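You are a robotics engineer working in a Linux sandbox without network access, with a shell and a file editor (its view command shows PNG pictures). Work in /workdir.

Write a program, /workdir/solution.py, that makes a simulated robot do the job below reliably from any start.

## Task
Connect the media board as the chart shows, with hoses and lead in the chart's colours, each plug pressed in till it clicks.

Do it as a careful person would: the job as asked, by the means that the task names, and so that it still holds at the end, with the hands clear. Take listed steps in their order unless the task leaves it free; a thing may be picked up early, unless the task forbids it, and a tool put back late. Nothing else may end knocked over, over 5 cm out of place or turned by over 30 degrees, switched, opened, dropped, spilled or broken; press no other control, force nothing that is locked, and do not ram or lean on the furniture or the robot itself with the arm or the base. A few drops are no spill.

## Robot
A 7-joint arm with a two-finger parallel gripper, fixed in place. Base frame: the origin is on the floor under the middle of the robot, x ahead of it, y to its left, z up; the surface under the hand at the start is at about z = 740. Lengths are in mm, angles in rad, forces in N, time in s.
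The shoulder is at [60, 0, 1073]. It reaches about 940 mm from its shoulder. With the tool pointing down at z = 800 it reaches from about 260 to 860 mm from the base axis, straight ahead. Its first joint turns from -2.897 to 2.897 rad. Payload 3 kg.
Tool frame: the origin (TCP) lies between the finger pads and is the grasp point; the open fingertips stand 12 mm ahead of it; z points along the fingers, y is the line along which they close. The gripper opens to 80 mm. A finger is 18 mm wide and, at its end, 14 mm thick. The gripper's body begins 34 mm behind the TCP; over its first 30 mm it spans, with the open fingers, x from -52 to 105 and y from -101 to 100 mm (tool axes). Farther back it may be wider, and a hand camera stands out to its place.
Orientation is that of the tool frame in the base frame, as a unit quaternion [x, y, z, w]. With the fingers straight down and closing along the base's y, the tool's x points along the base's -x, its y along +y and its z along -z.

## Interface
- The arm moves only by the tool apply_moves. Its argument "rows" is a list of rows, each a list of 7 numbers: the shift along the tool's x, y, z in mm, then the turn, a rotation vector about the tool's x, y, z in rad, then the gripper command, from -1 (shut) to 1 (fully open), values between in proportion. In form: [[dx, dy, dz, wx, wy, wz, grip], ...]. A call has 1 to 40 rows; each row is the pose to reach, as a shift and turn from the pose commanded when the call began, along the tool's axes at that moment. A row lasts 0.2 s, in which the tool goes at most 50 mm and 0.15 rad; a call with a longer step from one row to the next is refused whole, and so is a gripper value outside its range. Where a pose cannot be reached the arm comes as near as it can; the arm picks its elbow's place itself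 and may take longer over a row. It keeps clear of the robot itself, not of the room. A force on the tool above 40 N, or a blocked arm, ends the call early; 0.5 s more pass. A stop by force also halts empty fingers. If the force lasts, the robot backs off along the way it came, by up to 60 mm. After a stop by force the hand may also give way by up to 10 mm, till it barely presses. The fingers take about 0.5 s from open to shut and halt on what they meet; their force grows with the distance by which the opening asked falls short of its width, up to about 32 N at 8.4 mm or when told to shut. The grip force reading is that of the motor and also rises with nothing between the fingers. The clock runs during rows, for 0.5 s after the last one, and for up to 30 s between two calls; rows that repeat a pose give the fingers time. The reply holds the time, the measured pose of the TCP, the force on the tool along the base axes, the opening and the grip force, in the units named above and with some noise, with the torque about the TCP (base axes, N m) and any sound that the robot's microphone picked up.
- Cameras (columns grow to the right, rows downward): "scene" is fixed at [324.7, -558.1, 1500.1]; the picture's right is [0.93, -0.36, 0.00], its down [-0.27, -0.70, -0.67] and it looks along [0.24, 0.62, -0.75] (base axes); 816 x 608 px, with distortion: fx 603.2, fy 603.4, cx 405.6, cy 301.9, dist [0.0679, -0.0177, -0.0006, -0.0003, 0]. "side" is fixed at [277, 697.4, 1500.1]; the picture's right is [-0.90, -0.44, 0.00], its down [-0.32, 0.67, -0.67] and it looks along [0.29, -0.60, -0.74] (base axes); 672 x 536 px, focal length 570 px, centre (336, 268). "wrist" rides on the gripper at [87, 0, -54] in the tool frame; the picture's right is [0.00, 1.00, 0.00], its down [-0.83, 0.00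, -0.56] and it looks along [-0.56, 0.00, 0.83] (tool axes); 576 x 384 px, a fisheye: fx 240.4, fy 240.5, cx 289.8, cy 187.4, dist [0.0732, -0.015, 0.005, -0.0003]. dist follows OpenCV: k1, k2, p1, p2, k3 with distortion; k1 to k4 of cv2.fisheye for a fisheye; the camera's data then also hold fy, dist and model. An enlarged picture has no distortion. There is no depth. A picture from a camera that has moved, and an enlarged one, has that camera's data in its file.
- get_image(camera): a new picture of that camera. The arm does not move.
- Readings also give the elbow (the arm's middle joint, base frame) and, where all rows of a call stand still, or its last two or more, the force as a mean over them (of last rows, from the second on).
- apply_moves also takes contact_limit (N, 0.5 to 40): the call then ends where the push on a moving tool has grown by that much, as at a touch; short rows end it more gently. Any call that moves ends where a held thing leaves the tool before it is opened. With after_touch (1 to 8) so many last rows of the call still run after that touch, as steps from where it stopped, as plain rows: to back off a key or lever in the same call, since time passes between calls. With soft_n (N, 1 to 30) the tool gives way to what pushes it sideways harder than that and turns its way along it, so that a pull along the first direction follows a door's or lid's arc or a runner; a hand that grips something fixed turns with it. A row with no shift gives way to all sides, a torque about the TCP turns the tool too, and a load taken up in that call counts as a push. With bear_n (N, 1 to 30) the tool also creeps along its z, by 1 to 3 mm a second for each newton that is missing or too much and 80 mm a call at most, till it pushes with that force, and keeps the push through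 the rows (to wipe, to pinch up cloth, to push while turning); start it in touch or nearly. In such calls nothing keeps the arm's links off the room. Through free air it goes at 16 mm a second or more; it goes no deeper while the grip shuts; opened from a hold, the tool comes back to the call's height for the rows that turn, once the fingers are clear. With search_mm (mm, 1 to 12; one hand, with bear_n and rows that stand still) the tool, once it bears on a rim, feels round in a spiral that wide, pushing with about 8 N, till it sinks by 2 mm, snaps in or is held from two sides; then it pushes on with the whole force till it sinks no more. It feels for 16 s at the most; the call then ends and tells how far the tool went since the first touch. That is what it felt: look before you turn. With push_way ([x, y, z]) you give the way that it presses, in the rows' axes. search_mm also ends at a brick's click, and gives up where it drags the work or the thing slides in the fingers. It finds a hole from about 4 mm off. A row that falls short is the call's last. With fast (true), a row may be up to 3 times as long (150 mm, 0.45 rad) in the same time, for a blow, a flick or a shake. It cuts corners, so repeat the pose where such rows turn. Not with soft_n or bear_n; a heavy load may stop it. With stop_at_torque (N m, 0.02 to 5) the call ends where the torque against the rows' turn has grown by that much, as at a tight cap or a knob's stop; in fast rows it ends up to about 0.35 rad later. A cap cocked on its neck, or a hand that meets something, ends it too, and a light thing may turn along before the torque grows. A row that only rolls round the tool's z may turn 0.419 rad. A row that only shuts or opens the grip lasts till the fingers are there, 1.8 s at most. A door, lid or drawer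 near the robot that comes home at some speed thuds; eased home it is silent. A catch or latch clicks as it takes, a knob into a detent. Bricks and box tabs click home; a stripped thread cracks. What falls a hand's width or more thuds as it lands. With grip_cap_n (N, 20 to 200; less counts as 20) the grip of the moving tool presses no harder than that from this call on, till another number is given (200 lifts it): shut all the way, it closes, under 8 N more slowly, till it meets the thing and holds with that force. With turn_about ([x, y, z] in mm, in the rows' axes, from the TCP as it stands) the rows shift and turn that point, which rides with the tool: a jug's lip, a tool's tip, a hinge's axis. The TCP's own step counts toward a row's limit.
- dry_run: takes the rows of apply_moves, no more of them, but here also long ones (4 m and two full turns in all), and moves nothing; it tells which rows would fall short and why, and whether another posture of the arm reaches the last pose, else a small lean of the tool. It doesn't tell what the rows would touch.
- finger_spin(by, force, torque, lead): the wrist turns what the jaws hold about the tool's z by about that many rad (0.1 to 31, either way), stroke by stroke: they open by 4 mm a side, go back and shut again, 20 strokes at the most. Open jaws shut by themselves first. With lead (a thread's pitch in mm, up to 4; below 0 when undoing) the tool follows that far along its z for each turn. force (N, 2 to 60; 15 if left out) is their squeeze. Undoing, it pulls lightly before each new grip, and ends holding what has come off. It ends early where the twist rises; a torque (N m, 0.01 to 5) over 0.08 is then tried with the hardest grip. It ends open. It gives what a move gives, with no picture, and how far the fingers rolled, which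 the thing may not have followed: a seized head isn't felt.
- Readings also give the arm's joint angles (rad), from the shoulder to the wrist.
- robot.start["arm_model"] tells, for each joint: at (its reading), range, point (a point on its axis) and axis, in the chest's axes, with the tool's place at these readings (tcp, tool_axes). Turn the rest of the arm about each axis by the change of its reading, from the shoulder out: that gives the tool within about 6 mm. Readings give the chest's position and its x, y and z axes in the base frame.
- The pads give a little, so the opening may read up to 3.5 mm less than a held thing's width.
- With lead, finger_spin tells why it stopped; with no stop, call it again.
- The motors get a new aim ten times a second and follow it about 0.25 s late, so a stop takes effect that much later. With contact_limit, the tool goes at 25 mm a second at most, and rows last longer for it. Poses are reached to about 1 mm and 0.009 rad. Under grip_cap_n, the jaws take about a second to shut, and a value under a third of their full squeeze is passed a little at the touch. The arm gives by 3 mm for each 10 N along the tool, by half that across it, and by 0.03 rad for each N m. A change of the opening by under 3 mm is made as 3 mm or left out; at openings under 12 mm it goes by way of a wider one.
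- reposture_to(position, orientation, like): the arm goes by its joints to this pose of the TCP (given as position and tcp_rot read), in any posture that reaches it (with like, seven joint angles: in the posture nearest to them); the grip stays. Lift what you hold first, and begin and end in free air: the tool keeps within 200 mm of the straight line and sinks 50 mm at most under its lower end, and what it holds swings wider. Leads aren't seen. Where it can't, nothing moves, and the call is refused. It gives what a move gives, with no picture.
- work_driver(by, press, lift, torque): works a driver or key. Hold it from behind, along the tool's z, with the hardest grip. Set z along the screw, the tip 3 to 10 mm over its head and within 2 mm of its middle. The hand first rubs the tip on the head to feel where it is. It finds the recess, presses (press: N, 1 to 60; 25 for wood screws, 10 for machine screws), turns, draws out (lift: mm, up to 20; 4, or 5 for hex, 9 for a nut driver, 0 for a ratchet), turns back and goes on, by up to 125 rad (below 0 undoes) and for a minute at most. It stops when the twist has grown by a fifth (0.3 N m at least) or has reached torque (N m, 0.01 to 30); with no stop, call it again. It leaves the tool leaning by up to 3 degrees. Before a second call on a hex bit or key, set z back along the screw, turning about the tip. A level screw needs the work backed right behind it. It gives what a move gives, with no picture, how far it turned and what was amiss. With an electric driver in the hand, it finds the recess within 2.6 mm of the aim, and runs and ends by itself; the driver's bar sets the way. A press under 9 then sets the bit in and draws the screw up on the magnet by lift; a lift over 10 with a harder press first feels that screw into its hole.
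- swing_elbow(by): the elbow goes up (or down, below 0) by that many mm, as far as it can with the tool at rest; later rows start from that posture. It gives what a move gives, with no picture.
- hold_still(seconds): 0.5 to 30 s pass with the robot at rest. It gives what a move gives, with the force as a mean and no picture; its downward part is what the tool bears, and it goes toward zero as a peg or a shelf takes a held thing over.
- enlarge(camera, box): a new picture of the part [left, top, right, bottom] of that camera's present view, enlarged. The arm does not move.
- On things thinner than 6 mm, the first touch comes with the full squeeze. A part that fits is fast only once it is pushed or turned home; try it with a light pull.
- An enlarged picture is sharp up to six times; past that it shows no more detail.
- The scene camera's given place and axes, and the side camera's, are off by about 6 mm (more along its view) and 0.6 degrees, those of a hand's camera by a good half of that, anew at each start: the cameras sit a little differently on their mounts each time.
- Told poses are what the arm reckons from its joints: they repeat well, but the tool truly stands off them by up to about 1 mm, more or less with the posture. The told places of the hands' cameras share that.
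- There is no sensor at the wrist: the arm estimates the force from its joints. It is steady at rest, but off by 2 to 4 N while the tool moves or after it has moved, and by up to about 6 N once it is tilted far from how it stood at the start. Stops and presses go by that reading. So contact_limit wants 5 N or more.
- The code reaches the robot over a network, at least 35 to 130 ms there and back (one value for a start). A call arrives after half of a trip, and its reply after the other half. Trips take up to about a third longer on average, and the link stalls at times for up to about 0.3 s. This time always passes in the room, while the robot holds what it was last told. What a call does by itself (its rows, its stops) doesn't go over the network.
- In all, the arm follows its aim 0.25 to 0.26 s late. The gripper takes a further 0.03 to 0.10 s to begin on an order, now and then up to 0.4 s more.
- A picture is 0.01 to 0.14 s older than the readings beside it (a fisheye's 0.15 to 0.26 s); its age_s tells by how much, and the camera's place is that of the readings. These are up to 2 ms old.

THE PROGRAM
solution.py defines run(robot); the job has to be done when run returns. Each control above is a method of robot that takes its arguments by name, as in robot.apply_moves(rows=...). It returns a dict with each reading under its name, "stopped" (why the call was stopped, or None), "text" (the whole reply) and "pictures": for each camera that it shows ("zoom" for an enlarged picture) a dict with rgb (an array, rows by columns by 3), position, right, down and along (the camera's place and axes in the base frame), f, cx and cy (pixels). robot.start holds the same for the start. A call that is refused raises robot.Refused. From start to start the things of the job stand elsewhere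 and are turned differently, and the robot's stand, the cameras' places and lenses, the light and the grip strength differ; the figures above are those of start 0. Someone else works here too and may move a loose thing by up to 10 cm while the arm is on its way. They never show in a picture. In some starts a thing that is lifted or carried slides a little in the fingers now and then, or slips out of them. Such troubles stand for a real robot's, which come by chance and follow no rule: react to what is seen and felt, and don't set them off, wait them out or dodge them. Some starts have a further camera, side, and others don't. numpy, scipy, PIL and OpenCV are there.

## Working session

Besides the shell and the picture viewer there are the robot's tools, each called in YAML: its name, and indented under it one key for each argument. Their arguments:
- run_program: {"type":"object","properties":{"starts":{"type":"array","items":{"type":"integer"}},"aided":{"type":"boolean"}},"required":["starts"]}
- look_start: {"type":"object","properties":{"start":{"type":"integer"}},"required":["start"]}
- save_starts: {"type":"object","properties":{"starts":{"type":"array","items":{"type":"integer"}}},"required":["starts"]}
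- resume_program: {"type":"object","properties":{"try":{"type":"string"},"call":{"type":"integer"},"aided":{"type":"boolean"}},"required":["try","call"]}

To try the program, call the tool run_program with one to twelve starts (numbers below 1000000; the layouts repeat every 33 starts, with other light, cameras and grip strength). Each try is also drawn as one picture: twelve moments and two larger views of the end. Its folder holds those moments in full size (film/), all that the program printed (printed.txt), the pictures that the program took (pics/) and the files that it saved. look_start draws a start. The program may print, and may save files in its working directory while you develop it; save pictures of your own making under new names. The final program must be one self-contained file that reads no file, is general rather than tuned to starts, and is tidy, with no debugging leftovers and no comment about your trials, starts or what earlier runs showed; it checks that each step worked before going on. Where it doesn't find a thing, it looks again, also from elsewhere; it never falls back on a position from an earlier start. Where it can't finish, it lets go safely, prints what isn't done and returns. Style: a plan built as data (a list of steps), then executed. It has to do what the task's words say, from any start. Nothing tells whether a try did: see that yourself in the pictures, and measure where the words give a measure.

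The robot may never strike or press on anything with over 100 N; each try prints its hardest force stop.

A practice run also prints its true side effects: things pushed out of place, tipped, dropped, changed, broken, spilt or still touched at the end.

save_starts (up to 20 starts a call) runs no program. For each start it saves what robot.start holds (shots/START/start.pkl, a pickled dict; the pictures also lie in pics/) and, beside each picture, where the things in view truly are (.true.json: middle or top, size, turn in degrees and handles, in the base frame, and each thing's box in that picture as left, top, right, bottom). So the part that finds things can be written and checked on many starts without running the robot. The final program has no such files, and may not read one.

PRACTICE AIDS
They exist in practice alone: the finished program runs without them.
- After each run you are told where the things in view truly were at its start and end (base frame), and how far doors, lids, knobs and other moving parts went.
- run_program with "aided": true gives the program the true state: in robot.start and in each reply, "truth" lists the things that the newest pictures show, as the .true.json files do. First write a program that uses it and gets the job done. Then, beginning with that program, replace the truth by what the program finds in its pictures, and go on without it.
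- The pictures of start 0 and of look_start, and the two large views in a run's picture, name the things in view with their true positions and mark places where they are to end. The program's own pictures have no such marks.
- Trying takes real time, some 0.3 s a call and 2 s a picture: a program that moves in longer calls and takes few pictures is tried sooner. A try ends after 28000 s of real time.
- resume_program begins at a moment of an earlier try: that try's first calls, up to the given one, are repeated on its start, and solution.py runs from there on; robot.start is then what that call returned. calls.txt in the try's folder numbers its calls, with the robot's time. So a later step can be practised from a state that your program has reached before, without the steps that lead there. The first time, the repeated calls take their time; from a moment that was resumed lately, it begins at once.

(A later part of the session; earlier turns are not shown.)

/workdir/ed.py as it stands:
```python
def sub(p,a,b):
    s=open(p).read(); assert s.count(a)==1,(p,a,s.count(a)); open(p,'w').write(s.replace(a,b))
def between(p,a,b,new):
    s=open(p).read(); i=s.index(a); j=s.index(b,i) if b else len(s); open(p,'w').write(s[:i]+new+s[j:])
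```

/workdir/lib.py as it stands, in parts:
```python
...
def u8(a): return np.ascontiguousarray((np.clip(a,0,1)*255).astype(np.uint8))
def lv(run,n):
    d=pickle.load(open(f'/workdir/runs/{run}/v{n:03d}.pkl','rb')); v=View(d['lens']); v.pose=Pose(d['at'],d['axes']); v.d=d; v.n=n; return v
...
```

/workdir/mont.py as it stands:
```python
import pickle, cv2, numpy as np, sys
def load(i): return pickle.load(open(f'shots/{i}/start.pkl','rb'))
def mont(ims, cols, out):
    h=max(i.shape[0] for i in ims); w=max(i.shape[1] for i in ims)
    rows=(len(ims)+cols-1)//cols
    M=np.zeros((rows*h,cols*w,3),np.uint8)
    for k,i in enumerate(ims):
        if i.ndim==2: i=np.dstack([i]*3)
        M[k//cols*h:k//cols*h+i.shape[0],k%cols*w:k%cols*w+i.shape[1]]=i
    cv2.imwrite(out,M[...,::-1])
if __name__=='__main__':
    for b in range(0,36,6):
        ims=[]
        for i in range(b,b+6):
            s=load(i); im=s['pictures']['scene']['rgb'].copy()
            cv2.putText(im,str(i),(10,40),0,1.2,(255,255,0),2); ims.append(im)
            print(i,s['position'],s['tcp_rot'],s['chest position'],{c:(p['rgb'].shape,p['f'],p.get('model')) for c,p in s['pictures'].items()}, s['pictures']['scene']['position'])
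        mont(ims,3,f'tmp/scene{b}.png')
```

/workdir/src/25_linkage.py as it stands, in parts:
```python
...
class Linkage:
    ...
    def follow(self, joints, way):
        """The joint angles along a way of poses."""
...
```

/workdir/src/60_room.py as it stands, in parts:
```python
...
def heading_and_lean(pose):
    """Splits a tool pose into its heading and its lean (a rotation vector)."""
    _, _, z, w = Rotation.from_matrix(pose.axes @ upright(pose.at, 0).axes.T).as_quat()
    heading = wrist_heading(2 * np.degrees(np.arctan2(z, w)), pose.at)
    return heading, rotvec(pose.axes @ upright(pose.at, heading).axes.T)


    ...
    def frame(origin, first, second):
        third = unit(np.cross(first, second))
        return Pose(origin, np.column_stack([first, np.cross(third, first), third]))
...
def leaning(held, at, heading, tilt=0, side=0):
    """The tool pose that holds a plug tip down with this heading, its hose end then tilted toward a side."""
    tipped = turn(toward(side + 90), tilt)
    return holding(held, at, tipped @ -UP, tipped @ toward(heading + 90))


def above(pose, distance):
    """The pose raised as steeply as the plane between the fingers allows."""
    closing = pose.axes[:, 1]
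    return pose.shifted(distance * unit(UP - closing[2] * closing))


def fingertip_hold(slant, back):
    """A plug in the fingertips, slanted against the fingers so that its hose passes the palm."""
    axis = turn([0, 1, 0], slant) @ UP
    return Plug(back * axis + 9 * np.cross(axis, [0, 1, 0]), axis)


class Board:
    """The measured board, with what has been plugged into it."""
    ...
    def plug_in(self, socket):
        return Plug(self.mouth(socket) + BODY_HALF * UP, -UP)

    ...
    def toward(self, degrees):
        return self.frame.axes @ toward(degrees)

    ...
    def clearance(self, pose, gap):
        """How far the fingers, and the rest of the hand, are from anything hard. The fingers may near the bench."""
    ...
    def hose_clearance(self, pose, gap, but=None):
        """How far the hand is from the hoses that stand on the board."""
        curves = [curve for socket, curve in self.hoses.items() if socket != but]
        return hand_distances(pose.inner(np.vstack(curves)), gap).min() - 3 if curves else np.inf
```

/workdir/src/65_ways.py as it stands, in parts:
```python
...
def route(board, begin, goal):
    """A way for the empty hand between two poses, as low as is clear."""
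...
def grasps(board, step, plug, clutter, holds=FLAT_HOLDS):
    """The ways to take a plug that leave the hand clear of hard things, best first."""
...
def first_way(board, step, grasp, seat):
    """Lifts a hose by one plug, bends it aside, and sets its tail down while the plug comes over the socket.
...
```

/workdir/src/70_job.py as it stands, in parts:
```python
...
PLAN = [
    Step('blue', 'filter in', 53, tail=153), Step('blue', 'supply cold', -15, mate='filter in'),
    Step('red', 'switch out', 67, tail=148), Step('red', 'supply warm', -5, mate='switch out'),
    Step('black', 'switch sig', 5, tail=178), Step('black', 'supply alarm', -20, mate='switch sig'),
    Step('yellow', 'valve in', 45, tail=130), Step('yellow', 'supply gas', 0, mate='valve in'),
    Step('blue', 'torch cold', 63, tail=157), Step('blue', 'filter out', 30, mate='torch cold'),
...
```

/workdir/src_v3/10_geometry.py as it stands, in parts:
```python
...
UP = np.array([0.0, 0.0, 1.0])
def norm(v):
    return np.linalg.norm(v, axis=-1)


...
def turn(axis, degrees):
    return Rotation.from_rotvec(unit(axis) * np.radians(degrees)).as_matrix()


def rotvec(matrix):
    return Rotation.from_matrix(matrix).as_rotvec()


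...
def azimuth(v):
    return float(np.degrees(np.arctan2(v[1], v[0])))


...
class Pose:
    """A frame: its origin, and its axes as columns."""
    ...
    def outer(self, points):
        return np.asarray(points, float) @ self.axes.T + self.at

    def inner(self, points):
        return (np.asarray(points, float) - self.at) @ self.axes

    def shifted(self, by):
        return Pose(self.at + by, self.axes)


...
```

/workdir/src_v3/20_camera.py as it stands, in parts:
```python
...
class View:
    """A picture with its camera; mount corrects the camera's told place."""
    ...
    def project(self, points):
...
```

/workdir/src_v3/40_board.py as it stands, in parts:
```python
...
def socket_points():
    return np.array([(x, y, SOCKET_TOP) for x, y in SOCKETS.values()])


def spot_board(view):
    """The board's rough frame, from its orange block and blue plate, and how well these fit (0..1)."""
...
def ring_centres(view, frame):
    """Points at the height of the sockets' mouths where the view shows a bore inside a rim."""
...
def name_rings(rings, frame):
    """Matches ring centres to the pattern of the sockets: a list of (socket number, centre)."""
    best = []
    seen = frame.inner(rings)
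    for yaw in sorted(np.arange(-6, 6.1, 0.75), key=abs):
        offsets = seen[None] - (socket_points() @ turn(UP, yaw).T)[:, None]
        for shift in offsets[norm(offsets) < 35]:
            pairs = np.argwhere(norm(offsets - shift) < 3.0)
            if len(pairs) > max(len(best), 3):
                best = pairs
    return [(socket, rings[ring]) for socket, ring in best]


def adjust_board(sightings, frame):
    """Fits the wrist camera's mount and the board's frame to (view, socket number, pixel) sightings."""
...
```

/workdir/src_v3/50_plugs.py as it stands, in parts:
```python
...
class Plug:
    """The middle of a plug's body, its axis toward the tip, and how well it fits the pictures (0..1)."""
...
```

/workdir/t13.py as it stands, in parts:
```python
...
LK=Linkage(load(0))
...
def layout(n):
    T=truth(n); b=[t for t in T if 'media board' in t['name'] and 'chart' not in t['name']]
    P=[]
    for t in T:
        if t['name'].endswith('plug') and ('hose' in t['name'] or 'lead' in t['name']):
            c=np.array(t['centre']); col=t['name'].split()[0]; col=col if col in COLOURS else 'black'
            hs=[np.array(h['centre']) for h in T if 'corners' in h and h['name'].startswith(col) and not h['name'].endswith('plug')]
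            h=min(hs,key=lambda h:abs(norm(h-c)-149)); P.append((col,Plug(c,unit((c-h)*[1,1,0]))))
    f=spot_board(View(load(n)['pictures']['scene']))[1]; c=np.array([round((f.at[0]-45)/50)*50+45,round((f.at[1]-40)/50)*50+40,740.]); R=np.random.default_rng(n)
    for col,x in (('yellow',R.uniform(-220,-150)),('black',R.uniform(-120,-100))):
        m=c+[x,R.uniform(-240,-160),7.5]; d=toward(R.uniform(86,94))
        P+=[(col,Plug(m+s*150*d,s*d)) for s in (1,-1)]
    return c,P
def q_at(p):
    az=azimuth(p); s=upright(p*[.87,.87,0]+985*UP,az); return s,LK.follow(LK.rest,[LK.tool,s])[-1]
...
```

```bash
cd /workdir && cut -c1-170 runs/026_start24/log.txt | grep -v "leeway" | head -120 | awk '!/feel/ || (++k%3==1)'; echo; cut -c1-170 runs/026_start19/log.txt | head -20
```

```text
 22.0 board [745.  192.1 740.2] [0.1 0.5 0.3]
 28.1  plugs blue [7, 8] 0.67 [-101.3  320.1    6. ] 81 -2
 28.1 costs [30, 69]
 33.9  plugs blue [7, 8, 9] 0.62 [-100.2  319.5    5.3] 82 0
 33.9 near 0.61 30 -96 46
 37.5  down err [-0.9  0.5  2.4] [1.4 0.3 6.5] [] [0.3 1.1 0.5 1.5 0.9 0.2 1.2]
 55.9  held v10 fit 0.67 tip along -1.7 n -2.3 y 0.2 pitch -4.6 gap 14.1 [-0.5  1.1  0.8  1.6 -0.5  0.1 -0.6]
 55.9 TROUBLE filter in the plug has turned too far in the fingers 14.1
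 84.9  plugs blue [11, 12] 0.66 [-151.6  337.4    9.2] 156 -10
 84.9 costs [5, 5, 5, 7, 7, 7]
      dry 26 would fall short: row 4, 5, 6, 7 (row 4: the arm is stretched; short by 17.0 mm and 0.105 rad; another posture of the arm reaches the last pose)
      dry 26 would fall short: row 4, 5, 6, 7 (row 4: the arm is stretched; short by 17.0 mm and 0.105 rad; another posture of the arm reaches the last pose)
      dry 26 would fall short: row 4, 5, 6, 7 (row 4: the arm is stretched; short by 17.0 mm and 0.105 rad; another posture of the arm reaches the last pose)
      dry 26 would fall short: row 4, 5, 6, 7 (row 4: the arm is stretched; short by 17.0 mm and 0.105 rad; another posture of the arm reaches the last pose)
      dry 26 would fall short: row 4, 5, 6, 7 (row 4: the arm is stretched; short by 17.0 mm and 0.105 rad; another posture of the arm reaches the last pose)
 84.9 unreachable 5 0.12
 89.1  plugs blue [11, 12, 13] 0.69 [-150.3  338.6    7.7] 156 -8
 89.1 near 0.67 21 -18 46
 93.0  down err [ 0.2 -0.4  3.4] [-1.2 -0.4  6.9] [] [0.5 1.3 0.3 0.8 0.4 1.2 0.8]
109.0  held v14 fit 0.65 tip along 0.5 n -1.1 y 1.0 pitch -9.7 gap 13.8 [-0.4  1.1  0.8  1.6 -0.3  0.1 -0.7]
109.0 TROUBLE filter in the plug has turned too far in the fingers 13.8
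133.7  plugs blue [15, 16] 0.67 [-150.6  342.5    8.1] 142 2
133.7 costs [31, 33, 36, 36, 37, 37]
133.7 unreachable 31 0.12
138.3  plugs blue [17, 18] 0.72 [-247.2  -52.     6. ] 90 2 | 0.34 [-23.7 -79.4  19.9] 150 -16 | 0.32 [-82.3  73.9  19. ] -66 2 | 0.30 [-84.5 -42.9  20.2] -59 -9
138.3 costs [22, 25, 28, 28, 29, 29]
143.4  plugs blue [17, 18, 19] 0.75 [-247.2  -52.1    6.1] 90 2
143.4 near 0.7 22 -89 40
147.1  down err [ 0.1 -1.2  0.4] [1.1 0.6 0.9] [] [ 0.2  0.5 -0.1  2.3  1.4  0.9  0.3]
165.1  held v20 fit 0.70 tip along 0.8 n -1.4 y 1.0 pitch -3.5 gap 13.8 [-0.2  1.   0.6  1.6  0.3  0.2 -1.1]
165.1 seat 53 [-0.  0.] [6.4 1.6] inf [0. 0.]
165.1  bias [1.8 1.8 0. ]
168.6  feel 0 0 [ 0.7 -0.2  1.1] [ 0.2 -0.5 -0.1] [-1.9  0.7 10.4] 13.8 []
171.4  feel 2 120 [0.7 0.1 1.1] [ 0.5 -0.8 -0.1] [6.1 0.9 9.1] 13.8 []
174.3  feel 2 300 [1.2 0.  1.2] [-0.1 -0.3  0.1] [-5.7 -1.3 12.3] 13.8 []
177.4  feel 3.5 90 [0.1 1.3 1.2] [ 0.6 -0.7 -0.1] [ 5.5 -1.3  9.6] 13.8 []
180.3  feel 3.5 225 [-0.8  0.1  0.8] [-0.3 -0.6 -0.2] [-2.8  5.3 14. ] 13.8 []
184.0  held v21 fit 0.70 tip along -0.3 n -0.5 y 0.9 pitch -0.1 gap 13.8 [-0.3  1.   0.7  1.7  0.3  0.1 -1.2]
184.0 seat 53 [0. 0.] [6.  1.2] inf [0. 0.]
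184.0  bias [1.8 1.8 0. ]
187.2  feel 0 0 [-0.8  0.4  1.3] [ 0.1 -0.3 -0.3] [-3.   0.8 12.1] 13.8 []
190.1  feel 2 120 [-0.9  0.5  1.2] [ 0.3 -0.6 -0.3] [ 2.6  1.6 11.5] 13.8 []
193.0  feel 2 300 [1.  0.2 1.3] [-0.  -0.3 -0.2] [-2.3  2.2 10.9] 14.1 []
196.1  feel 3.5 90 [-0.2  0.2  1.2] [ 0.8 -0.7 -0.4] [ 6.9  1.6 11.5] 13.8 []
199.0  feel 3.5 225 [-0.8 -0.9  1.2] [-0.3 -0.4 -0.2] [-2.2  5.3 13. ] 13.8 []
202.7  held v22 fit 0.70 tip along -0.3 n -0.3 y 1.0 pitch -0.6 gap 13.8 [-0.3  1.   0.7  1.7  0.3  0.1 -1.2]
202.7 seat 53 [-1.2 -1.6] [5.8 3.5] inf [0. 0.]
202.7  bias [1.8 1.8 0. ]
206.0  feel 0 0 [0.1 0.1 1.3] [ 0.1 -0.4 -0.2] [2.3 0.  9.3] 13.8 []
208.9  feel 2 120 [0.2 0.4 1.3] [ 0.4 -0.5 -0.3] [7.1 2.  9.4] 13.8 []
211.8  feel 2 300 [0.6 0.2 1.3] [-0.1 -0.3 -0.1] [-2.4  2.7 11.1] 13.8 []
214.8  feel 3.5 90 [-0.7  1.5  0.9] [ 0.6 -0.7 -0.3] [4.3 0.5 6.9] 13.8 []
217.7  feel 3.5 225 [-1.3 -0.2  1. ] [-0.3 -0.5 -0.2] [-3.5  4.2 10.2] 13.8 []
221.4 TROUBLE filter in the plug did not click 13.8
249.7  plugs blue [23, 24] 0.67 [-150.7  342.4    8.5] 143 3
249.7 costs [31, 33, 36, 36, 37, 37]
      dry 27 would fall short: row 5, 6 (row 5: the arm is stretched; short by 47.0 mm and 0.0 rad; another posture of the arm reaches the last pose)
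      dry 27 would fall short: row 5, 6 (row 5: the arm is stretched; short by 47.0 mm and 0.0 rad; another posture of the arm reaches the last pose)
      dry 27 would fall short: row 5, 6 (row 5: the arm is stretched; short by 47.0 mm and 0.0 rad; another posture of the arm reaches the last pose)
      dry 27 would fall short: row 5, 6 (row 5: the arm is stretched; short by 47.0 mm and 0.0 rad; another posture of the arm reaches the last pose)
249.7 unreachable 31 0.12
255.0  plugs blue [25, 26] 0.72 [-247.9  -49.5    7.2] 88 0 | 0.35 [-24.7 -78.5  20.8] 149 -19 | 0.30 [-83.3 -42.   19. ] -63 -4 | 0.30 [-86.4  66.   24.2] -54 -10
255.0 costs [62, 65, 68, 68, 69, 69]
261.5  plugs blue [27, 28] 0.73 [-151.  -323.7    6.7] -78 0 | 0.29 [-163.1 -313.8   30.4] -118 57
261.5 costs [88, 105, 117]
261.5 unreachable 31 0.02
266.1  plugs blue [25, 26, 29] 0.74 [-247.7  -49.9    6.9] 88 1
266.1 near 0.69 62 -91 40
270.1  down err [ 0.2 -0.2  0.2] [-0.2  0.8  3.6] [] [-0.2  0.6  0.3  2.4  1.3  0.7  0.4]
288.2  held v30 fit 0.61 tip along -0.4 n 0.7 y 1.0 pitch -1.9 gap 14.7 [-0.4  1.1  0.8  1.6 -0.4  0.2 -0.6]
288.2 seat 53 [-0.  0.] [6.3 3.2] inf [0. 0.]
288.2  bias [1.8 1.8 0. ]
291.5  feel 0 0 [0.1 0.4 1.6] [ 0.2  0.1 -0.2] [-1.4  1.5 11.8] 14.7 []
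294.4  feel 2 120 [0.2 0.8 1.5] [ 0.4 -0.3 -0.2] [3.2 3.  9.9] 14.7 []
297.3  feel 2 300 [0.6 0.6 1.6] [-0.1  0.1 -0.2] [-5.3  0.4 13. ] 14.7 []
300.4  feel 3.5 90 [0.6 1.6 1.2] [ 0.6 -0.6 -0.4] [ 5.9 -0.2 11. ] 14.7 []
303.2  feel 3.5 225 [-0.4 -0.6  1.1] [-0.2 -0.3 -0.3] [-2.9  2.7 11.2] 14.7 []
306.9  held v31 fit 0.61 tip along -0.6 n -0.8 y 0.8 pitch -1.3 gap 14.7 [-0.4  1.1  0.8  1.6 -0.4  0.1 -0.7]
306.9 seat 53 [-1.2 -1.6] [5.6 3.9] inf [0. 0.]
306.9  bias [1.8 1.8 0. ]

Traceback (most recent call last):
  File "solution.py", line 1412, in run
    _pk.dump(robot.start,open('start.pkl','wb')); _run(robot)
                                                  ~~~~^^^^^^^
  File "solution.py", line 1301, in run
    job.find_board()
    ~~~~~~~~~~~~~~^^
  File "solution.py", line 992, in find_board
    raise Trouble('the board was not found')
<run_path>.Trouble: the board was not found
```

```bash
cd /workdir && ls runs/026_start19 | grep -c pkl; python3 - <<'EOF'
from lib import *
st=pickle.load(open('runs/026_start19/start.pkl','rb'))
for k,p in st['pictures'].items():
    f,fr=spot_board(View(p)); print(k,f,fr and (fr.at,azimuth(fr.axes[:,0])))
ims=[]
for n in range(0,14):
    v=lv('026_start19',n)
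    if 'target' not in v.d:
        f,fr=spot_board(v); print(n,'over',f,fr and (fr.at,azimuth(fr.axes[:,0]))); S=[]
    else:
        r=ring_centres(v,fr); nm=name_rings(r,fr); print(n,len(r),len(nm)); S+=[(v,s,v.project(x)) for s,x in nm]
        if n%7==6: print(adjust_board(S,fr)[1:])
    if n<8: ims.append(cv2.resize(u8(v.rgb),(400,400)))
cv2.imwrite('tmp/a.png',np.vstack([np.hstack(ims[:4]),np.hstack(ims[4:])])[...,::-1])
EOF
```

```text
29
scene 0.9482993 (array([675.88, 135.25, 740.  ]), -0.07499999999992496)
wrist 0.95823306 (array([647.5, 142. , 740. ]), -0.6999999999992997)
side 0.87266785 (array([655., 159., 740.]), 0.0)
0 over 0.9401362 (array([649.27, 143.36, 740.  ]), -0.7090909090901999)
1 22 0
2 16 0
3 18 0
4 18 0
5 19 0
6 22 0
(Pose(at=array([649.27, 143.36, 740.  ]), axes=array([[ 1.  ,  0.01,  0.  ],
       [-0.01,  1.  ,  0.  ],
       [ 0.  ,  0.  ,  1.  ]])), np.float64(nan))
7 over 0.936185 (array([648.14, 144.14, 740.  ]), -0.25714285714259993)
8 20 0
9 16 0
10 17 0
11 18 0
12 21 0
13 27 4
(Pose(at=array([642.38, 147.27, 739.99]), axes=array([[ 1.  ,  0.02,  0.  ],
       [-0.02,  1.  ,  0.  ],
       [ 0.  ,  0.  ,  1.  ]])), np.float64(0.6205703660925863))
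numpy/_core/fromnumeric.py:3860: RuntimeWarning: Mean of empty slice.
  return _methods._mean(a, axis=axis, dtype=dtype,
numpy/_core/_methods.py:144: RuntimeWarning: invalid value encountered in scalar divide
  ret = ret.dtype.type(ret / rcount)
```

View /workdir/tmp/a.png

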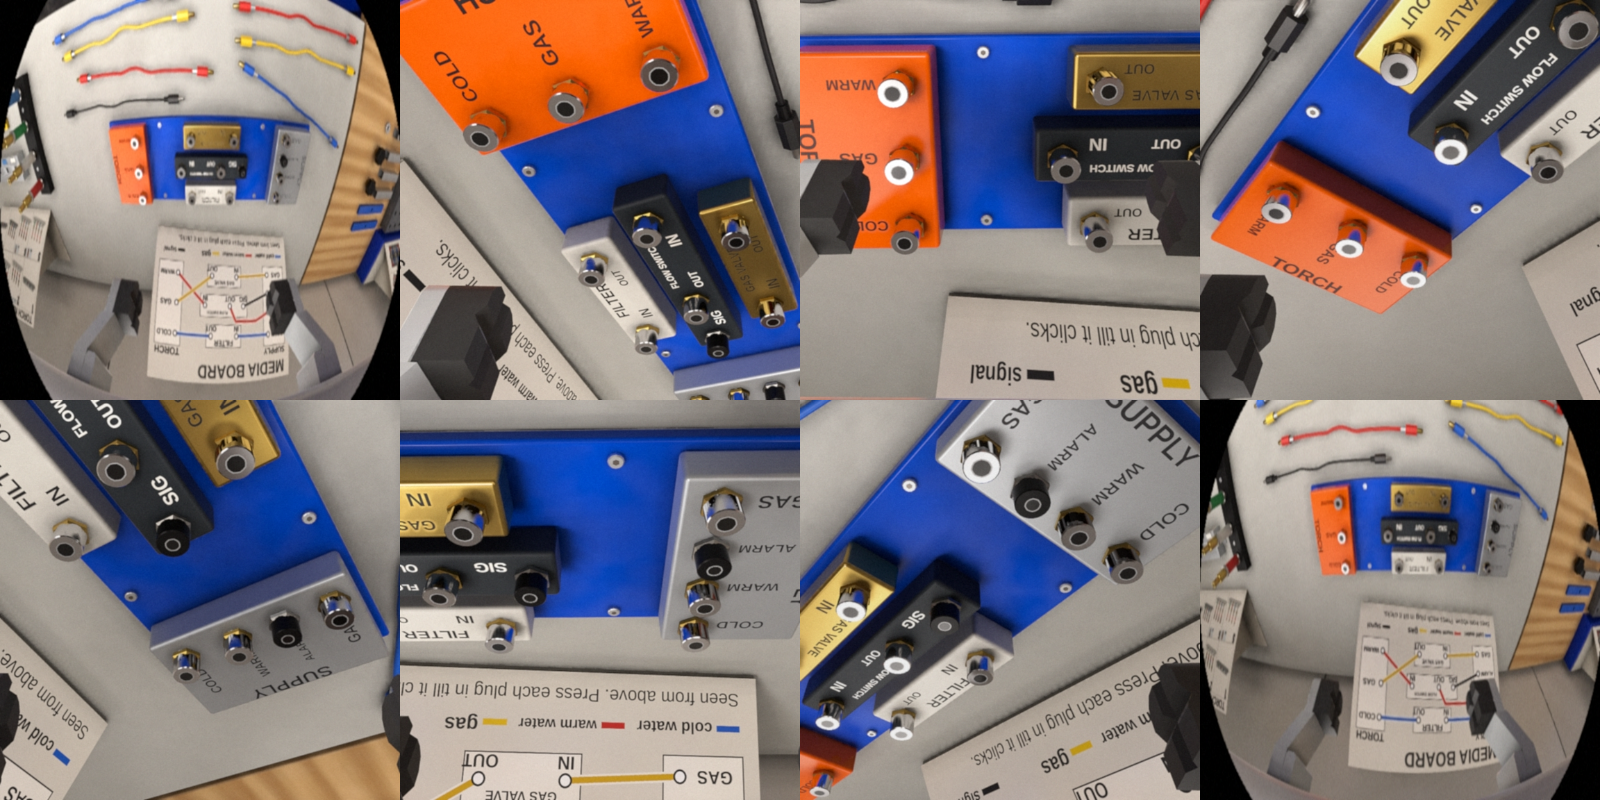

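```bash
cd /workdir && python3 - <<'EOF'
from lib import *
f,fr=spot_board(lv('026_start19',0))
for n in (1,2,5):
    v=lv('026_start19',n); print(v.d['tcp'],v.pose.at,v.lens['f'],v.rgb.shape); print(fr.inner(ring_centres(v,fr))[:,:2].round().tolist())
f,fr=spot_board(lv('026_start24',0))
for n in (1,2,5):
    v=lv('026_start24',n); print(v.d['tcp'],v.pose.at,v.lens['f'],v.rgb.shape); print(fr.inner(ring_centres(v,fr))[:,:2].round().tolist())
for n in range(33):
    for f in glob.glob(f'shots/{n}/pics/*scene.true.json'):
        T=json.load(open(f))['things']; 
    print(n,[ (spot_board(View(p))[1] or Pose(np.zeros(3),0)).at[:2].round().tolist() for p in load(n)['pictures'].values()],end='; ')
EOF
```

```text
[575.7 -46.4 940.2] [ 544.9 -128.   995.4] 628.9 (576, 576, 3)
[[-76.0, -146.0], [-57.0, 61.0], [-56.0, -40.0], [-54.0, -177.0], [-35.0, 162.0], [-18.0, 34.0], [-17.0, -6.0], [-2.0, 90.0], [-1.0, 35.0], [-0.0, -65.0], [1.0, -176.0], [34.0, -27.0], [41.0, 76.0], [42.0, -54.0], [43.0, -145.0], [45.0, -209.0], [45.0, -225.0], [52.0, -19.0], [53.0, 8.0], [54.0, 62.0], [55.0, -39.0], [57.0, -175.0]]
[577.6  29.4 910.5] [517.6  28.9 993.5] 491.7 (576, 576, 3)
[[-75.0, -125.0], [-64.0, -22.0], [-49.0, -47.0], [-48.0, -182.0], [-13.0, -0.0], [-3.0, -199.0], [4.0, -28.0], [5.0, -48.0], [7.0, -71.0], [8.0, -182.0], [38.0, -21.0], [44.0, -124.0], [49.0, -203.0], [50.0, -48.0], [62.0, -45.0], [63.0, -181.0]]
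[521.2 259.7 930.9] [425.5 259.9 966.1] 675.5 (576, 576, 3)
[[-96.0, 122.0], [-71.0, 177.0], [-64.0, 47.0], [-56.0, 181.0], [-56.0, 26.0], [-50.0, 43.0], [-23.0, 48.0], [-23.0, 59.0], [-19.0, 181.0], [-2.0, 174.0], [6.0, 72.0], [7.0, 17.0], [18.0, 182.0], [21.0, 124.0], [36.0, 212.0], [37.0, 196.0], [42.0, 49.0], [62.0, 183.0], [63.0, 45.0]]
[666.3   6.7 940.6] [635.7 -73.8 995.8] 625.1 (576, 576, 3)
[[-69.0, 54.0], [-67.0, -154.0], [-48.0, 39.0], [-47.0, -55.0], [-46.0, -184.0], [-11.0, 14.0], [-10.0, -23.0], [5.0, 66.0], [5.0, 14.0], [6.0, -79.0], [7.0, -184.0], [7.0, 134.0], [39.0, -43.0], [45.0, -70.0], [45.0, 54.0], [45.0, 134.0], [46.0, -154.0], [49.0, -216.0], [55.0, -22.0], [55.0, -36.0], [58.0, 40.0], [59.0, -55.0], [60.0, -184.0]]
[666.6  81.7 909.6] [605.9  81.6 992.4] 487.9 (576, 576, 3)
[[-73.0, -127.0], [-61.0, -29.0], [-47.0, -52.0], [-47.0, -182.0], [4.0, -53.0], [6.0, -76.0], [6.0, -181.0], [36.0, -28.0], [41.0, -126.0], [45.0, -217.0], [45.0, -202.0], [46.0, -54.0], [53.0, -21.0], [53.0, -8.0], [58.0, -181.0], [58.0, -52.0]]
[608.2 311.9 930.2] [511.4 312.9 965.3] 673.8 (576, 576, 3)
[[-92.0, 120.0], [-67.0, 171.0], [-61.0, 48.0], [-55.0, 29.0], [-54.0, 175.0], [-48.0, 45.0], [-23.0, 12.0], [-23.0, 48.0], [-19.0, 175.0], [4.0, 72.0], [4.0, 20.0], [16.0, 175.0], [17.0, 121.0], [32.0, 188.0], [32.0, 203.0], [36.0, 50.0], [39.0, -1.0], [39.0, 13.0], [56.0, 46.0], [56.0, 175.0], [83.0, 109.0], [92.0, 138.0]]
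0 [[736.0, 88.0], [738.0, 89.0], [742.0, 92.0]]; 1 [[698.0, 150.0], [693.0, 139.0], [689.0, 165.0]]; 2 [[799.0, 130.0], [783.0, 140.0], [784.0, 140.0]]; 3 [[684.0, 136.0], [684.0, 141.0], [686.0, 142.0]]; 4 [[800.0, 82.0], [790.0, 87.0], [801.0, 97.0]]; 5 [[706.0, 34.0], [691.0, 40.0], [702.0, 33.0]]; 6 [[700.0, 142.0], [667.0, 140.0], [671.0, 144.0]]; 7 [[738.0, 121.0], [726.0, 145.0], [738.0, 145.0]]; 8 [[739.0, 185.0], [0.0, 0.0], [738.0, 193.0]]; 9 [[799.0, 148.0], [797.0, 134.0], [790.0, 149.0]]; 10 [[764.0, 137.0], [734.0, 144.0], [747.0, 160.0]]; 11 [[790.0, 196.0], [779.0, 193.0], [812.0, 186.0]]; 12 [[694.0, 261.0], [677.0, 231.0], [0.0, 0.0]]; 13 [[793.0, 89.0], [790.0, 89.0], [790.0, 94.0]]; 14 [[708.0, 151.0], [673.0, 144.0], [696.0, 144.0]]; 15 [[796.0, 162.0], [795.0, 137.0], [781.0, 149.0]]; 16 [[700.0, 79.0], [695.0, 91.0], [691.0, 102.0]]; 17 [[737.0, 236.0], [0.0, 0.0], [745.0, 254.0]]; 18 [[792.0, 46.0], [797.0, 44.0], [797.0, 42.0]]; 19 [[676.0, 135.0], [648.0, 142.0], [655.0, 159.0]]; 20 [[795.0, 118.0], [795.0, 130.0], [810.0, 162.0]]; 21 [[795.0, 103.0], [735.0, 135.0], [796.0, 122.0]]; 22 [[746.0, 106.0], [742.0, 94.0], [728.0, 108.0]]; 23 [[698.0, 249.0], [730.0, 199.0], [740.0, 204.0]]; 24 [[734.0, 191.0], [734.0, 192.0], [742.0, 196.0]]; 25 [[696.0, 76.0], [697.0, 84.0], [701.0, 88.0]]; 26 [[728.0, 53.0], [734.0, 91.0], [743.0, 81.0]]; 27 [[749.0, 232.0], [742.0, 230.0], [739.0, 244.0]]; 28 [[787.0, 98.0], [786.0, 87.0], [797.0, 105.0]]; 29 [[728.0, 137.0], [737.0, 133.0], [742.0, 123.0]]; 30 [[782.0, 141.0], [797.0, 136.0], [802.0, 128.0]]; 31 [[738.0, 92.0], [736.0, 92.0], [734.0, 92.0]]; 32 [[684.0, 157.0], [674.0, 132.0], [694.0, 129.0]]; 
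```

```bash
cd /workdir && python3 - <<'EOF'
from ed import *
sub('src/40_board.py','''    for yaw in sorted(np.arange(-6, 6.1, 0.75), key=abs):
        offsets = seen[None] - (socket_points() @ turn(UP, yaw).T)[:, None]
        for shift in offsets[norm(offsets) < 35]:''','''    for yaw, scale in itertools.product(np.arange(-6, 6.1, 1), np.arange(0.88, 1.125, 0.015)):
        offsets = seen[None] - (socket_points() @ turn(UP, yaw).T * [scale, scale, 1])[:, None]
        for shift in offsets[norm(offsets) < 45]:''')
sub('t13.py',"f=spot_board(View(load(n)['pictures']['scene']))[1];","f=Pose(np.median([s.at for s in [spot_board(View(p))[1] for p in load(n)['pictures'].values()] if s],0),0);")
EOF
python3 - <<'EOF'
from lib import *
for run in ['026_start19','026_start24','025_start23','025_start11','025_start6','025_start2','025_start1']:
    f,fr=spot_board(lv(run,0)); S=[]; t=time.time(); c=[]
    for n in range(1,7):
        v=lv(run,n); r=ring_centres(v,fr); nm=name_rings(r,fr); c.append(len(nm)); S+=[(v,s,v.project(x)) for s,x in nm]
    m,F,e=adjust_board(S,fr); P=F.outer(socket_points()); E=np.array([norm(v.project(P[s])-px) for v,s,px in S])
    print(run,c,m.at,np.degrees(rotvec(m.axes)),F.at,round(azimuth(F.axes[:,0]),2),round(e,2),np.sort(E)[-3:],round(time.time()-t,1))
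EOF
sed -i 's/LK.leeway(k,\(.*\)) for k in/LK.leeway(LK.follow(k,\1)) for k in/' t14.py; sed -i 's/\[:3\]):/[:6]):/' t13.py; python3 t13.py 19 14 32 3
```

```text
026_start19 [10, 6, 7, 8, 8, 10] [-0.86 -4.49  7.69] [ 0.12 -0.36 -0.09] [645.83 140.39 740.36] -0.05 0.39 [1.07 1.35 1.37] 3.2
026_start24 [10, 6, 7, 8, 8, 11] [ 0.37 -0.17  0.47] [-0.53 -0.33 -0.15] [744.98 192.11 740.3 ] 0.04 0.4 [1.59 1.73 6.58] 3.0
025_start23 [10, 6, 6, 8, 8, 10] [-7.22  1.74  2.99] [ 0.16 -0.3  -0.21] [744.29 187.79 740.09] -0.08 0.46 [1.63 1.78 1.84] 2.9
025_start11 [10, 6, 6, 8, 8, 11] [0.18 2.4  5.02] [ 0.09 -0.01  0.15] [795.41 191.49 740.21] 0.16 0.36 [2.   2.35 2.54] 3.0
025_start6 [10, 6, 7, 8, 8, 11] [0.1  3.93 1.72] [ 0.25  0.1  -0.3 ] [695.43 141.72 740.18] 0.05 0.48 [1.57 2.02 5.93] 2.6
025_start2 [10, 6, 6, 8, 8, 11] [1.45 0.7  3.17] [-0.07 -0.32  0.19] [794.13 139.38 739.74] -0.05 0.31 [1.03 1.33 1.62] 2.6
025_start1 [10, 6, 7, 8, 8, 10] [-0.83 -1.95  1.74] [ 0.14 -0.09  0.06] [694.89 140.51 740.45] -0.0 0.37 [1.04 1.04 1.15] 2.4
19 [645. 140.]
     switch out   h-88 c12 s3 m0.23 j2@62/66 | h91 c8 s0 m0.23 j4@-12/47
     switch sig   nograsp | h91 c18 s4 m0.09 j6@53/54
     torch cold   h-86 c22 s0 m0.00 j4@-13/65 | h93 c18 s0 m0.18 j4@-14/53
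14 [695. 140.]
32 [695. 140.]
     switch sig   h-80 c42 s4 m0.11 j6@64/65 | h93 c30 s4 m0.12 j6@52/53
     torch cold   h-90 c22 s0 m0.17 j4@-14/65 | h89 c18 s0 m0.22 j4@-13/50
 3 [695. 140.]
     torch cold   h-90 c22 s0 m0.12 j4@-14/65 | h90 c18 s0 m0.16 j4@-13/50
```

```bash
cd /workdir && cat > t18.py <<'EOF'
from t13 import *
B=Board(Pose(np.array([745,140,740.]),np.eye(3)))
H=range(-60,101,5)
print(' '*13,*['%3d'%h for h in H])
for step in PLAN:
    o=[]
    for h in H:
        best=0
        for sl in range(30,70,2):
            seat=leaning(fingertip_hold(sl,8),B.plug_in(step.socket).at,h)
            if min(B.clearance(seat,23))>1: best=sl
            elif best: break
        o.append(('%2d'%best if best else ' .')+('*' if abs(h-step.heading)<=2.5 else ' '))
    print('%-13s'%step.socket,*o); B.seat(step)
for c in ((645,140),(695,140),(695,40)):
    B=Board(Pose(np.array([*c,740.]),np.eye(3))); none=np.zeros((0,3))
    for step in PLAN:
        if step.socket=='switch sig':
            p=Plug(B.frame.outer([-170,-300,7.5]),toward(-90))
            g=grasps(B,step,p,none)[0]; s,q=q_at(p.at); q1=LK.follow(q,[*route(B,s,above(g.pose,70)),g.pose])[-1]
            o=[]
            for h in range(-45,70,10):
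                seat=leaning(g.held,B.plug_in(step.socket).at,h)
                Q=LK.follow(q1,[g.pose,*first_way(B,step,g,seat),seat.shifted(-10*UP)]); M=np.minimum(Q-LK.low,LK.high-Q)
                o.append('%d: %.2f(%d,%d,%d)'%(h,M.min(),*B.clearance(seat,23),B.hose_clearance(seat,23,step.mate)))
            print(c,*o)
        B.seat(step)
EOF
python3 t18.py
```

```text
              -60 -55 -50 -45 -40 -35 -30 -25 -20 -15 -10  -5   0   5  10  15  20  25  30  35  40  45  50  55  60  65  70  75  80  85  90  95 100
filter in     44  44  58  58  58  58  58  58  58  44  34  34  34  34  34  42  42  42  42  38  38  38  38  42* 36  36  36   .   .   .   .   .   . 
supply cold   58  58  52  42  42  42  42  42  42  42* 36  36  36  36  36  42  58  58  58  52  56  42  44  34  34  34  36   .   .   .   .   .   . 
switch out    58  58  58  58  58  58  58  62  64  64  64  64  64  64  64  64  64  62  58  58  50  42  44  42  44  50* 56  42  42  42  42  42  42 
supply warm   58  58  46  42  42  42  46  56  58  58  60  60* 62  60  60  58  58  58  58  58  58  58  58  44  38  38  38  36  34  34  34  42   . 
switch sig    34  36  36  42  44  38  38  60  64  64  64  64  64  64* 64  64  64  60  58   .   .  32  38  40  36  36  36  38  38  38  38  38  38 
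supply alarm  58  58  58  60  64  64  64  64  64* 64  64  64  64  64  64  64  64  64  64  38  38  44  50  50  44  44  36  36  36  36  42   .   . 
valve in      58  58  58  64  64  64  64  64  64  64  64  64  64  64  64  64  64  64  64  64  64  64* 64  64  64  64  58  44  44  42  42  42  44 
supply gas    64  64  64  64  64  64  64  64  64  64  64  64  64* 64  64  64  64  64  64  64  54  58  60  48  46  52  52  56  42   .   .   .   . 
torch cold    36  36  44  42  58  58  58  58  58  42  34  34  34  34  34  42  42  42  42  42  42  42  52  58  58  58* 42   .   .   .   .   .   . 
filter out     .  42  38  38  38  38  38  40  42  42  34  34  34  34  34  44  58  58  58* 52  56  58  58  44  38  38  38   .   .   .   .   .   . 
switch in      .  42  42  42  48  40  40  38  58  56  64  64  64  64  64  64  64  60  58  58  58  42* 42  36  36  34  34  42  34  34  34  34  34 
torch gas     38  44  54  52  54  48  40  44  40  64  64  64  64  64  64  64  64  62  58  58  50  50  50  58  58* 58  64  64  64  64  64  64  64 
torch warm    50  44  64  64  64  64  64  64  64  64  64  64  64  64  64  64  64  64  64  64  64* 64  64  64  64  64  64  64  64  64  64  64  64 
valve out     50  54  50  54  48  42  38  40  54  64  64  64  64  64  64  64* 64  64  64  52  56  58  58  60  62  58  58  42  38   .   .   .  38 
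(645, 140) -45: -0.26(7,2,-13) -35: -0.25(6,0,-12) -25: -0.26(7,3,-8) -15: -0.30(6,15,0) -5: -0.37(7,22,12) 5: -0.41(7,22,9) 15: -0.23(6,16,2) 25: -0.12(3,10,-4) 35: 0.00(0,5,-9) 45: 0.10(-3,1,-11) 55: -0.14(0,0,-12) 65: 0.08(3,-7,-10)
(695, 140) -45: -0.12(7,2,-13) -35: -0.11(6,0,-12) -25: -0.13(7,3,-8) -15: -0.21(6,15,0) -5: -0.44(7,22,12) 5: 0.02(7,22,9) 15: 0.02(6,16,2) 25: 0.06(3,10,-4) 35: 0.16(0,5,-9) 45: 0.21(-3,1,-11) 55: -0.14(0,0,-12) 65: 0.05(3,-7,-10)
(695, 40) -45: -0.14(7,2,-13) -35: -0.18(6,0,-12) -25: -0.32(7,3,-8) -15: -0.63(6,15,0) -5: 0.02(7,22,12) 5: -0.00(7,22,9) 15: 0.02(6,16,2) 25: 0.09(3,10,-4) 35: 0.12(0,5,-9) 45: 0.05(-3,1,-11) 55: 0.11(0,0,-12) 65: 0.13(3,-7,-10)
```

```bash
cd /workdir && cat > t19.py <<'EOF'
from t13 import *
np.set_printoptions(precision=1,linewidth=220)
for c in ((645,140),(695,140),(695,40),(695,240),(645,40)):
    B=Board(Pose(np.array([*c,740.]),np.eye(3))); none=np.zeros((0,3))
    for step in PLAN:
        if step.socket=='switch sig':
          for p in (Plug(B.frame.outer([-170,-300,7.5]),toward(-90)),Plug(B.frame.outer([-170,0,7.5]),toward(90))):
            g=grasps(B,step,p,none)[0]; s,q=q_at(p.at); q1=LK.follow(q,[*route(B,s,above(g.pose,70)),g.pose])[-1]
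            for h in (5,):
                seat=leaning(g.held,B.plug_in(step.socket).at,h); W=[g.pose,*first_way(B,step,g,seat),seat.shifted(-10*UP)]
                Q=[q1]
                for a,b in zip(W,W[1:]): Q.append(LK.follow(Q[-1],[a,b])[-1])
                Q=np.array(Q)[-14:]; print(c,h,'q3',Q[::4,2],'q4max %.1f'%Q[:,3].max(),'q5',Q[:,4],'q6',Q[:,5])
        B.seat(step)
EOF
python3 t19.py; grep -h -A12 "DONE supply warm" runs/025_start{1,6}/log.txt | grep "plan\|held\|unreach\|seat" | cut -c1-150
```

```text
(645, 140) 5 q3 [0.5 0.4 0.3 0.1] q4max 2.8 q5 [-0.6 -0.9 -1.1 -1.1 -0.9 -0.5 -0.6 -0.7 -1.  -1.1 -1.1 -2.  -2.3 -2.4] q6 [1.7 1.4 1.3 1.3 0.8 0.7 0.6 0.5 0.4 0.4 0.2 0.1 0.2 0.3]
(645, 140) 5 q3 [ 0.   0.  -0.2 -1. ] q4max 2.8 q5 [-0.5 -0.9 -1.2 -1.1 -1.  -0.7 -0.8 -0.9 -1.  -1.  -0.8 -0.9 -0.6 -0.5] q6 [ 1.7  1.4  1.4  1.3  0.9  0.8  0.7  0.6  0.4  0.3  0.1 -0.4 -0.5 -0.6]
(695, 140) 5 q3 [ 0.3  0.3  0.1 -1. ] q4max 2.7 q5 [-0.6 -0.9 -1.2 -1.2 -1.  -0.6 -0.7 -0.8 -1.  -1.  -0.9 -1.2 -0.9 -0.8] q6 [ 1.8  1.4  1.4  1.3  0.9  0.7  0.6  0.5  0.4  0.4  0.2 -0.3 -0.5 -0.5]
(695, 140) 5 q3 [ 0.2  0.1 -0.  -0.8] q4max 2.7 q5 [-0.6 -0.9 -1.2 -1.2 -1.  -0.6 -0.7 -0.9 -1.  -1.  -0.8 -0.9 -0.6 -0.6] q6 [ 1.7  1.4  1.4  1.3  0.9  0.7  0.6  0.5  0.4  0.4  0.2 -0.2 -0.4 -0.5]
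(695, 40) 5 q3 [ 0.1  0.1 -0.1 -0.6] q4max 2.8 q5 [-0.6 -0.9 -1.2 -1.2 -1.  -0.7 -0.8 -1.  -1.1 -1.1 -0.7 -0.7 -0.4 -0.4] q6 [ 1.7  1.4  1.4  1.3  0.9  0.6  0.5  0.4  0.3  0.2  0.1 -0.3 -0.5 -0.6]
(695, 40) 5 q3 [ 0.   0.  -0.2 -0.5] q4max 2.8 q5 [-0.6 -0.9 -1.2 -1.2 -1.1 -0.7 -0.8 -1.  -1.1 -1.  -0.6 -0.6 -0.3 -0.3] q6 [ 1.7  1.4  1.4  1.3  0.9  0.6  0.6  0.4  0.3  0.2  0.  -0.3 -0.5 -0.6]
(695, 240) 5 q3 [ 0.4  0.4  0.3 -0.4] q4max 2.5 q5 [-0.7 -1.  -1.2 -1.2 -1.  -0.6 -0.6 -0.8 -0.9 -1.  -0.9 -1.3 -1.7 -1.9] q6 [1.9 1.5 1.4 1.4 0.9 0.8 0.7 0.6 0.6 0.6 0.4 0.1 0.  0. ]
(695, 240) 5 q3 [ 0.4  0.3  0.2 -0.7] q4max 2.5 q5 [-0.7 -1.  -1.2 -1.2 -1.  -0.6 -0.7 -0.8 -0.9 -1.  -0.9 -1.2 -1.6 -1.9] q6 [ 1.9  1.5  1.4  1.4  0.9  0.8  0.7  0.6  0.6  0.5  0.3  0.  -0.1 -0.1]
(645, 40) 5 q3 [0.3 0.3 0.1 0.5] q4max 3.0 q5 [-0.5 -0.9 -1.1 -1.1 -0.9 -0.6 -0.7 -0.9 -1.1 -1.2 -1.1 -2.3 -2.5 -2.6] q6 [1.7 1.4 1.3 1.2 0.8 0.7 0.6 0.4 0.3 0.2 0.  0.1 0.3 0.3]
(645, 40) 5 q3 [-0.1 -0.  -0.4 -0.7] q4max 3.0 q5 [-0.5 -0.9 -1.2 -1.1 -1.1 -0.8 -0.9 -1.1 -1.2 -1.2 -0.7 -0.6 -0.4 -0.3] q6 [ 1.7  1.4  1.4  1.3  1.   0.8  0.7  0.5  0.3  0.2 -0.  -0.4 -0.6 -0.7]
183.0  unreachable way 0.12 24 leeway -0.22
183.0  unreachable way 0.12 24 leeway -0.05
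174.8 plan [ 0.9  0.8 -0.6  2.1 -0.3 -0.4  0.8]
203.1  held v31 fit 0.64 tip along -0.6 n 3.6 y 0.4 pitch 2.8 gap 14.0 [ 0.9  0.8 -0.7  2.1 -0.3 -0.4  0.8]
```

```bash
cd /workdir && cat > t20.py <<'EOF'
from t13 import *
import lib
CS=((645,40),(645,140),(645,240),(695,40),(695,140),(695,240),(745,40),(745,190),(795,140))
pre=[]
for c in CS:
    B=Board(Pose(np.array([*c,740.]),np.eye(3))); none=np.zeros((0,3))
    for step in PLAN[:4]: B.seat(step)
    step=PLAN[4]
    for p in (Plug(B.frame.outer([-170,-300,7.5]),toward(-90)),Plug(B.frame.outer([-170,0,7.5]),toward(90))):
        g=grasps(B,step,p,none)[0]; s,q=q_at(p.at); q1=LK.follow(q,[*route(B,s,above(g.pose,70)),g.pose])[-1]; pre.append((B,g,q1))
def ev(par):
    a,t,sd=par
    def lead_landing(board, step, held, seat, side):
        mouth, final = board.mouth(step.socket), heading_and_lean(seat)[0]
        return [leaning(held, mouth + out * board.toward(step.tail) + height * UP, final + a * part, t * part, final + (a+sd) * part)
            for out, height, part in ((170, 275, 1), (245, 215, 1), (245, 160, 1), (160, 130, 1), (80, 100, 1), (30, 65, 0.6), (8, 42, 0.2))]
    lib.lead_landing=lead_landing
    R=[]
    for B,g,q1 in pre:
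        r=[]
        for h in (5,15,27):
            seat=leaning(g.held,B.plug_in(step.socket).at,h); Q=LK.follow(q1,[g.pose,*first_way(B,step,g,seat),seat.shifted(-10*UP)])
            M=np.minimum(Q-LK.low,LK.high-Q).min(0); r.append((min(M.min(),.25),-h,M.argmin()+1))
        m,h,j=max(r); R.append('%3d/%2d/%d'%(100*m,-h,j) if m<.25 else '  + %2d  '%-h)
    return '%2d %2d %3d '%par+' '.join(R)
if __name__=='__main__':
    print(' '*10,*['%-17s'%str(c) for c in CS])
    for r in mp.Pool(2).imap(ev,[(25,35,45),(25,20,45),(45,20,45),(45,10,45),(45,20,0),(65,20,45),(65,20,0),(65,10,85),(25,35,-45),(45,25,-20)]): print(r)
EOF
python3 t20.py
```

```text
           (645, 40)         (645, 140)        (645, 240)        (695, 40)         (695, 140)        (695, 240)        (745, 40)         (745, 190)        (795, 140)       
25 35  45  -3/27/6   0/27/6 -10/27/6   0/ 5/6  -4/27/6   4/15/6  11/27/6  11/27/6   7/27/6   9/27/6  11/27/6  12/27/6  23/27/6  23/27/6   +  5     +  5     +  5     +  5  
25 20  45  -5/27/4  -1/15/4   0/27/6 -10/27/6  14/27/7  -2/27/6   8/27/4   9/27/4  -2/15/7   0/15/6   9/27/6  11/27/6  11/ 5/6  11/27/1   +  5    23/27/6   +  5     +  5  
45 20  45   0/27/4  -3/27/1  -9/ 5/6 -16/ 5/7  -5/ 5/7  12/15/6  12/27/1   9/27/1  14/ 5/6  14/ 5/6   + 27     +  5    10/27/1  13/27/1   +  5     +  5     +  5     +  5  
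45 10  45   0/27/4  -6/27/1  -2/ 5/6   6/ 5/4  14/ 5/6   3/ 5/6   9/27/1   6/27/1 -13/27/1 -17/27/1   +  5     +  5     8/27/1  11/27/1   + 15     +  5     +  5     +  5  
45 20   0   1/27/6   0/27/6  10/ 5/4 -20/27/1   + 27     +  5    12/27/6  12/27/6   +  5     + 15     +  5     +  5    12/27/1   +  5     +  5     +  5     +  5     +  5  
65 20  45   1/27/6  -9/27/1 -10/27/1 -27/27/1 -32/27/1 -43/27/1   8/27/1   5/27/1 -11/27/1 -16/27/1   +  5     +  5     8/27/1  11/27/1   +  5     +  5     +  5     +  5  
65 20   0   1/27/6   0/27/6  -5/27/6 -17/27/1   +  5     +  5    12/27/6  12/27/6   +  5     +  5     + 15     + 15    14/27/1   +  5     + 15     + 15     +  5     +  5  
65 10  85   0/27/6 -18/27/1 -23/27/1 -37/27/1 -48/27/1 -55/27/1  -1/27/1  -4/27/1 -23/27/1 -27/27/1 -43/27/1 -44/27/1   1/27/1   4/27/1 -29/27/1 -27/27/1   +  5     +  5  
25 35 -45   1/27/6  -3/27/1   + 27   -28/27/1   + 15     +  5    12/27/6  12/27/6   +  5     +  5     +  5     +  5     +  5     +  5     +  5     +  5     +  5     +  5  
45 25 -20   0/27/6   0/27/6   + 27   -17/27/1   + 15     +  5    12/27/6  12/27/6   +  5     +  5     +  5     +  5     +  5     +  5     +  5     +  5     +  5     +  5  
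```

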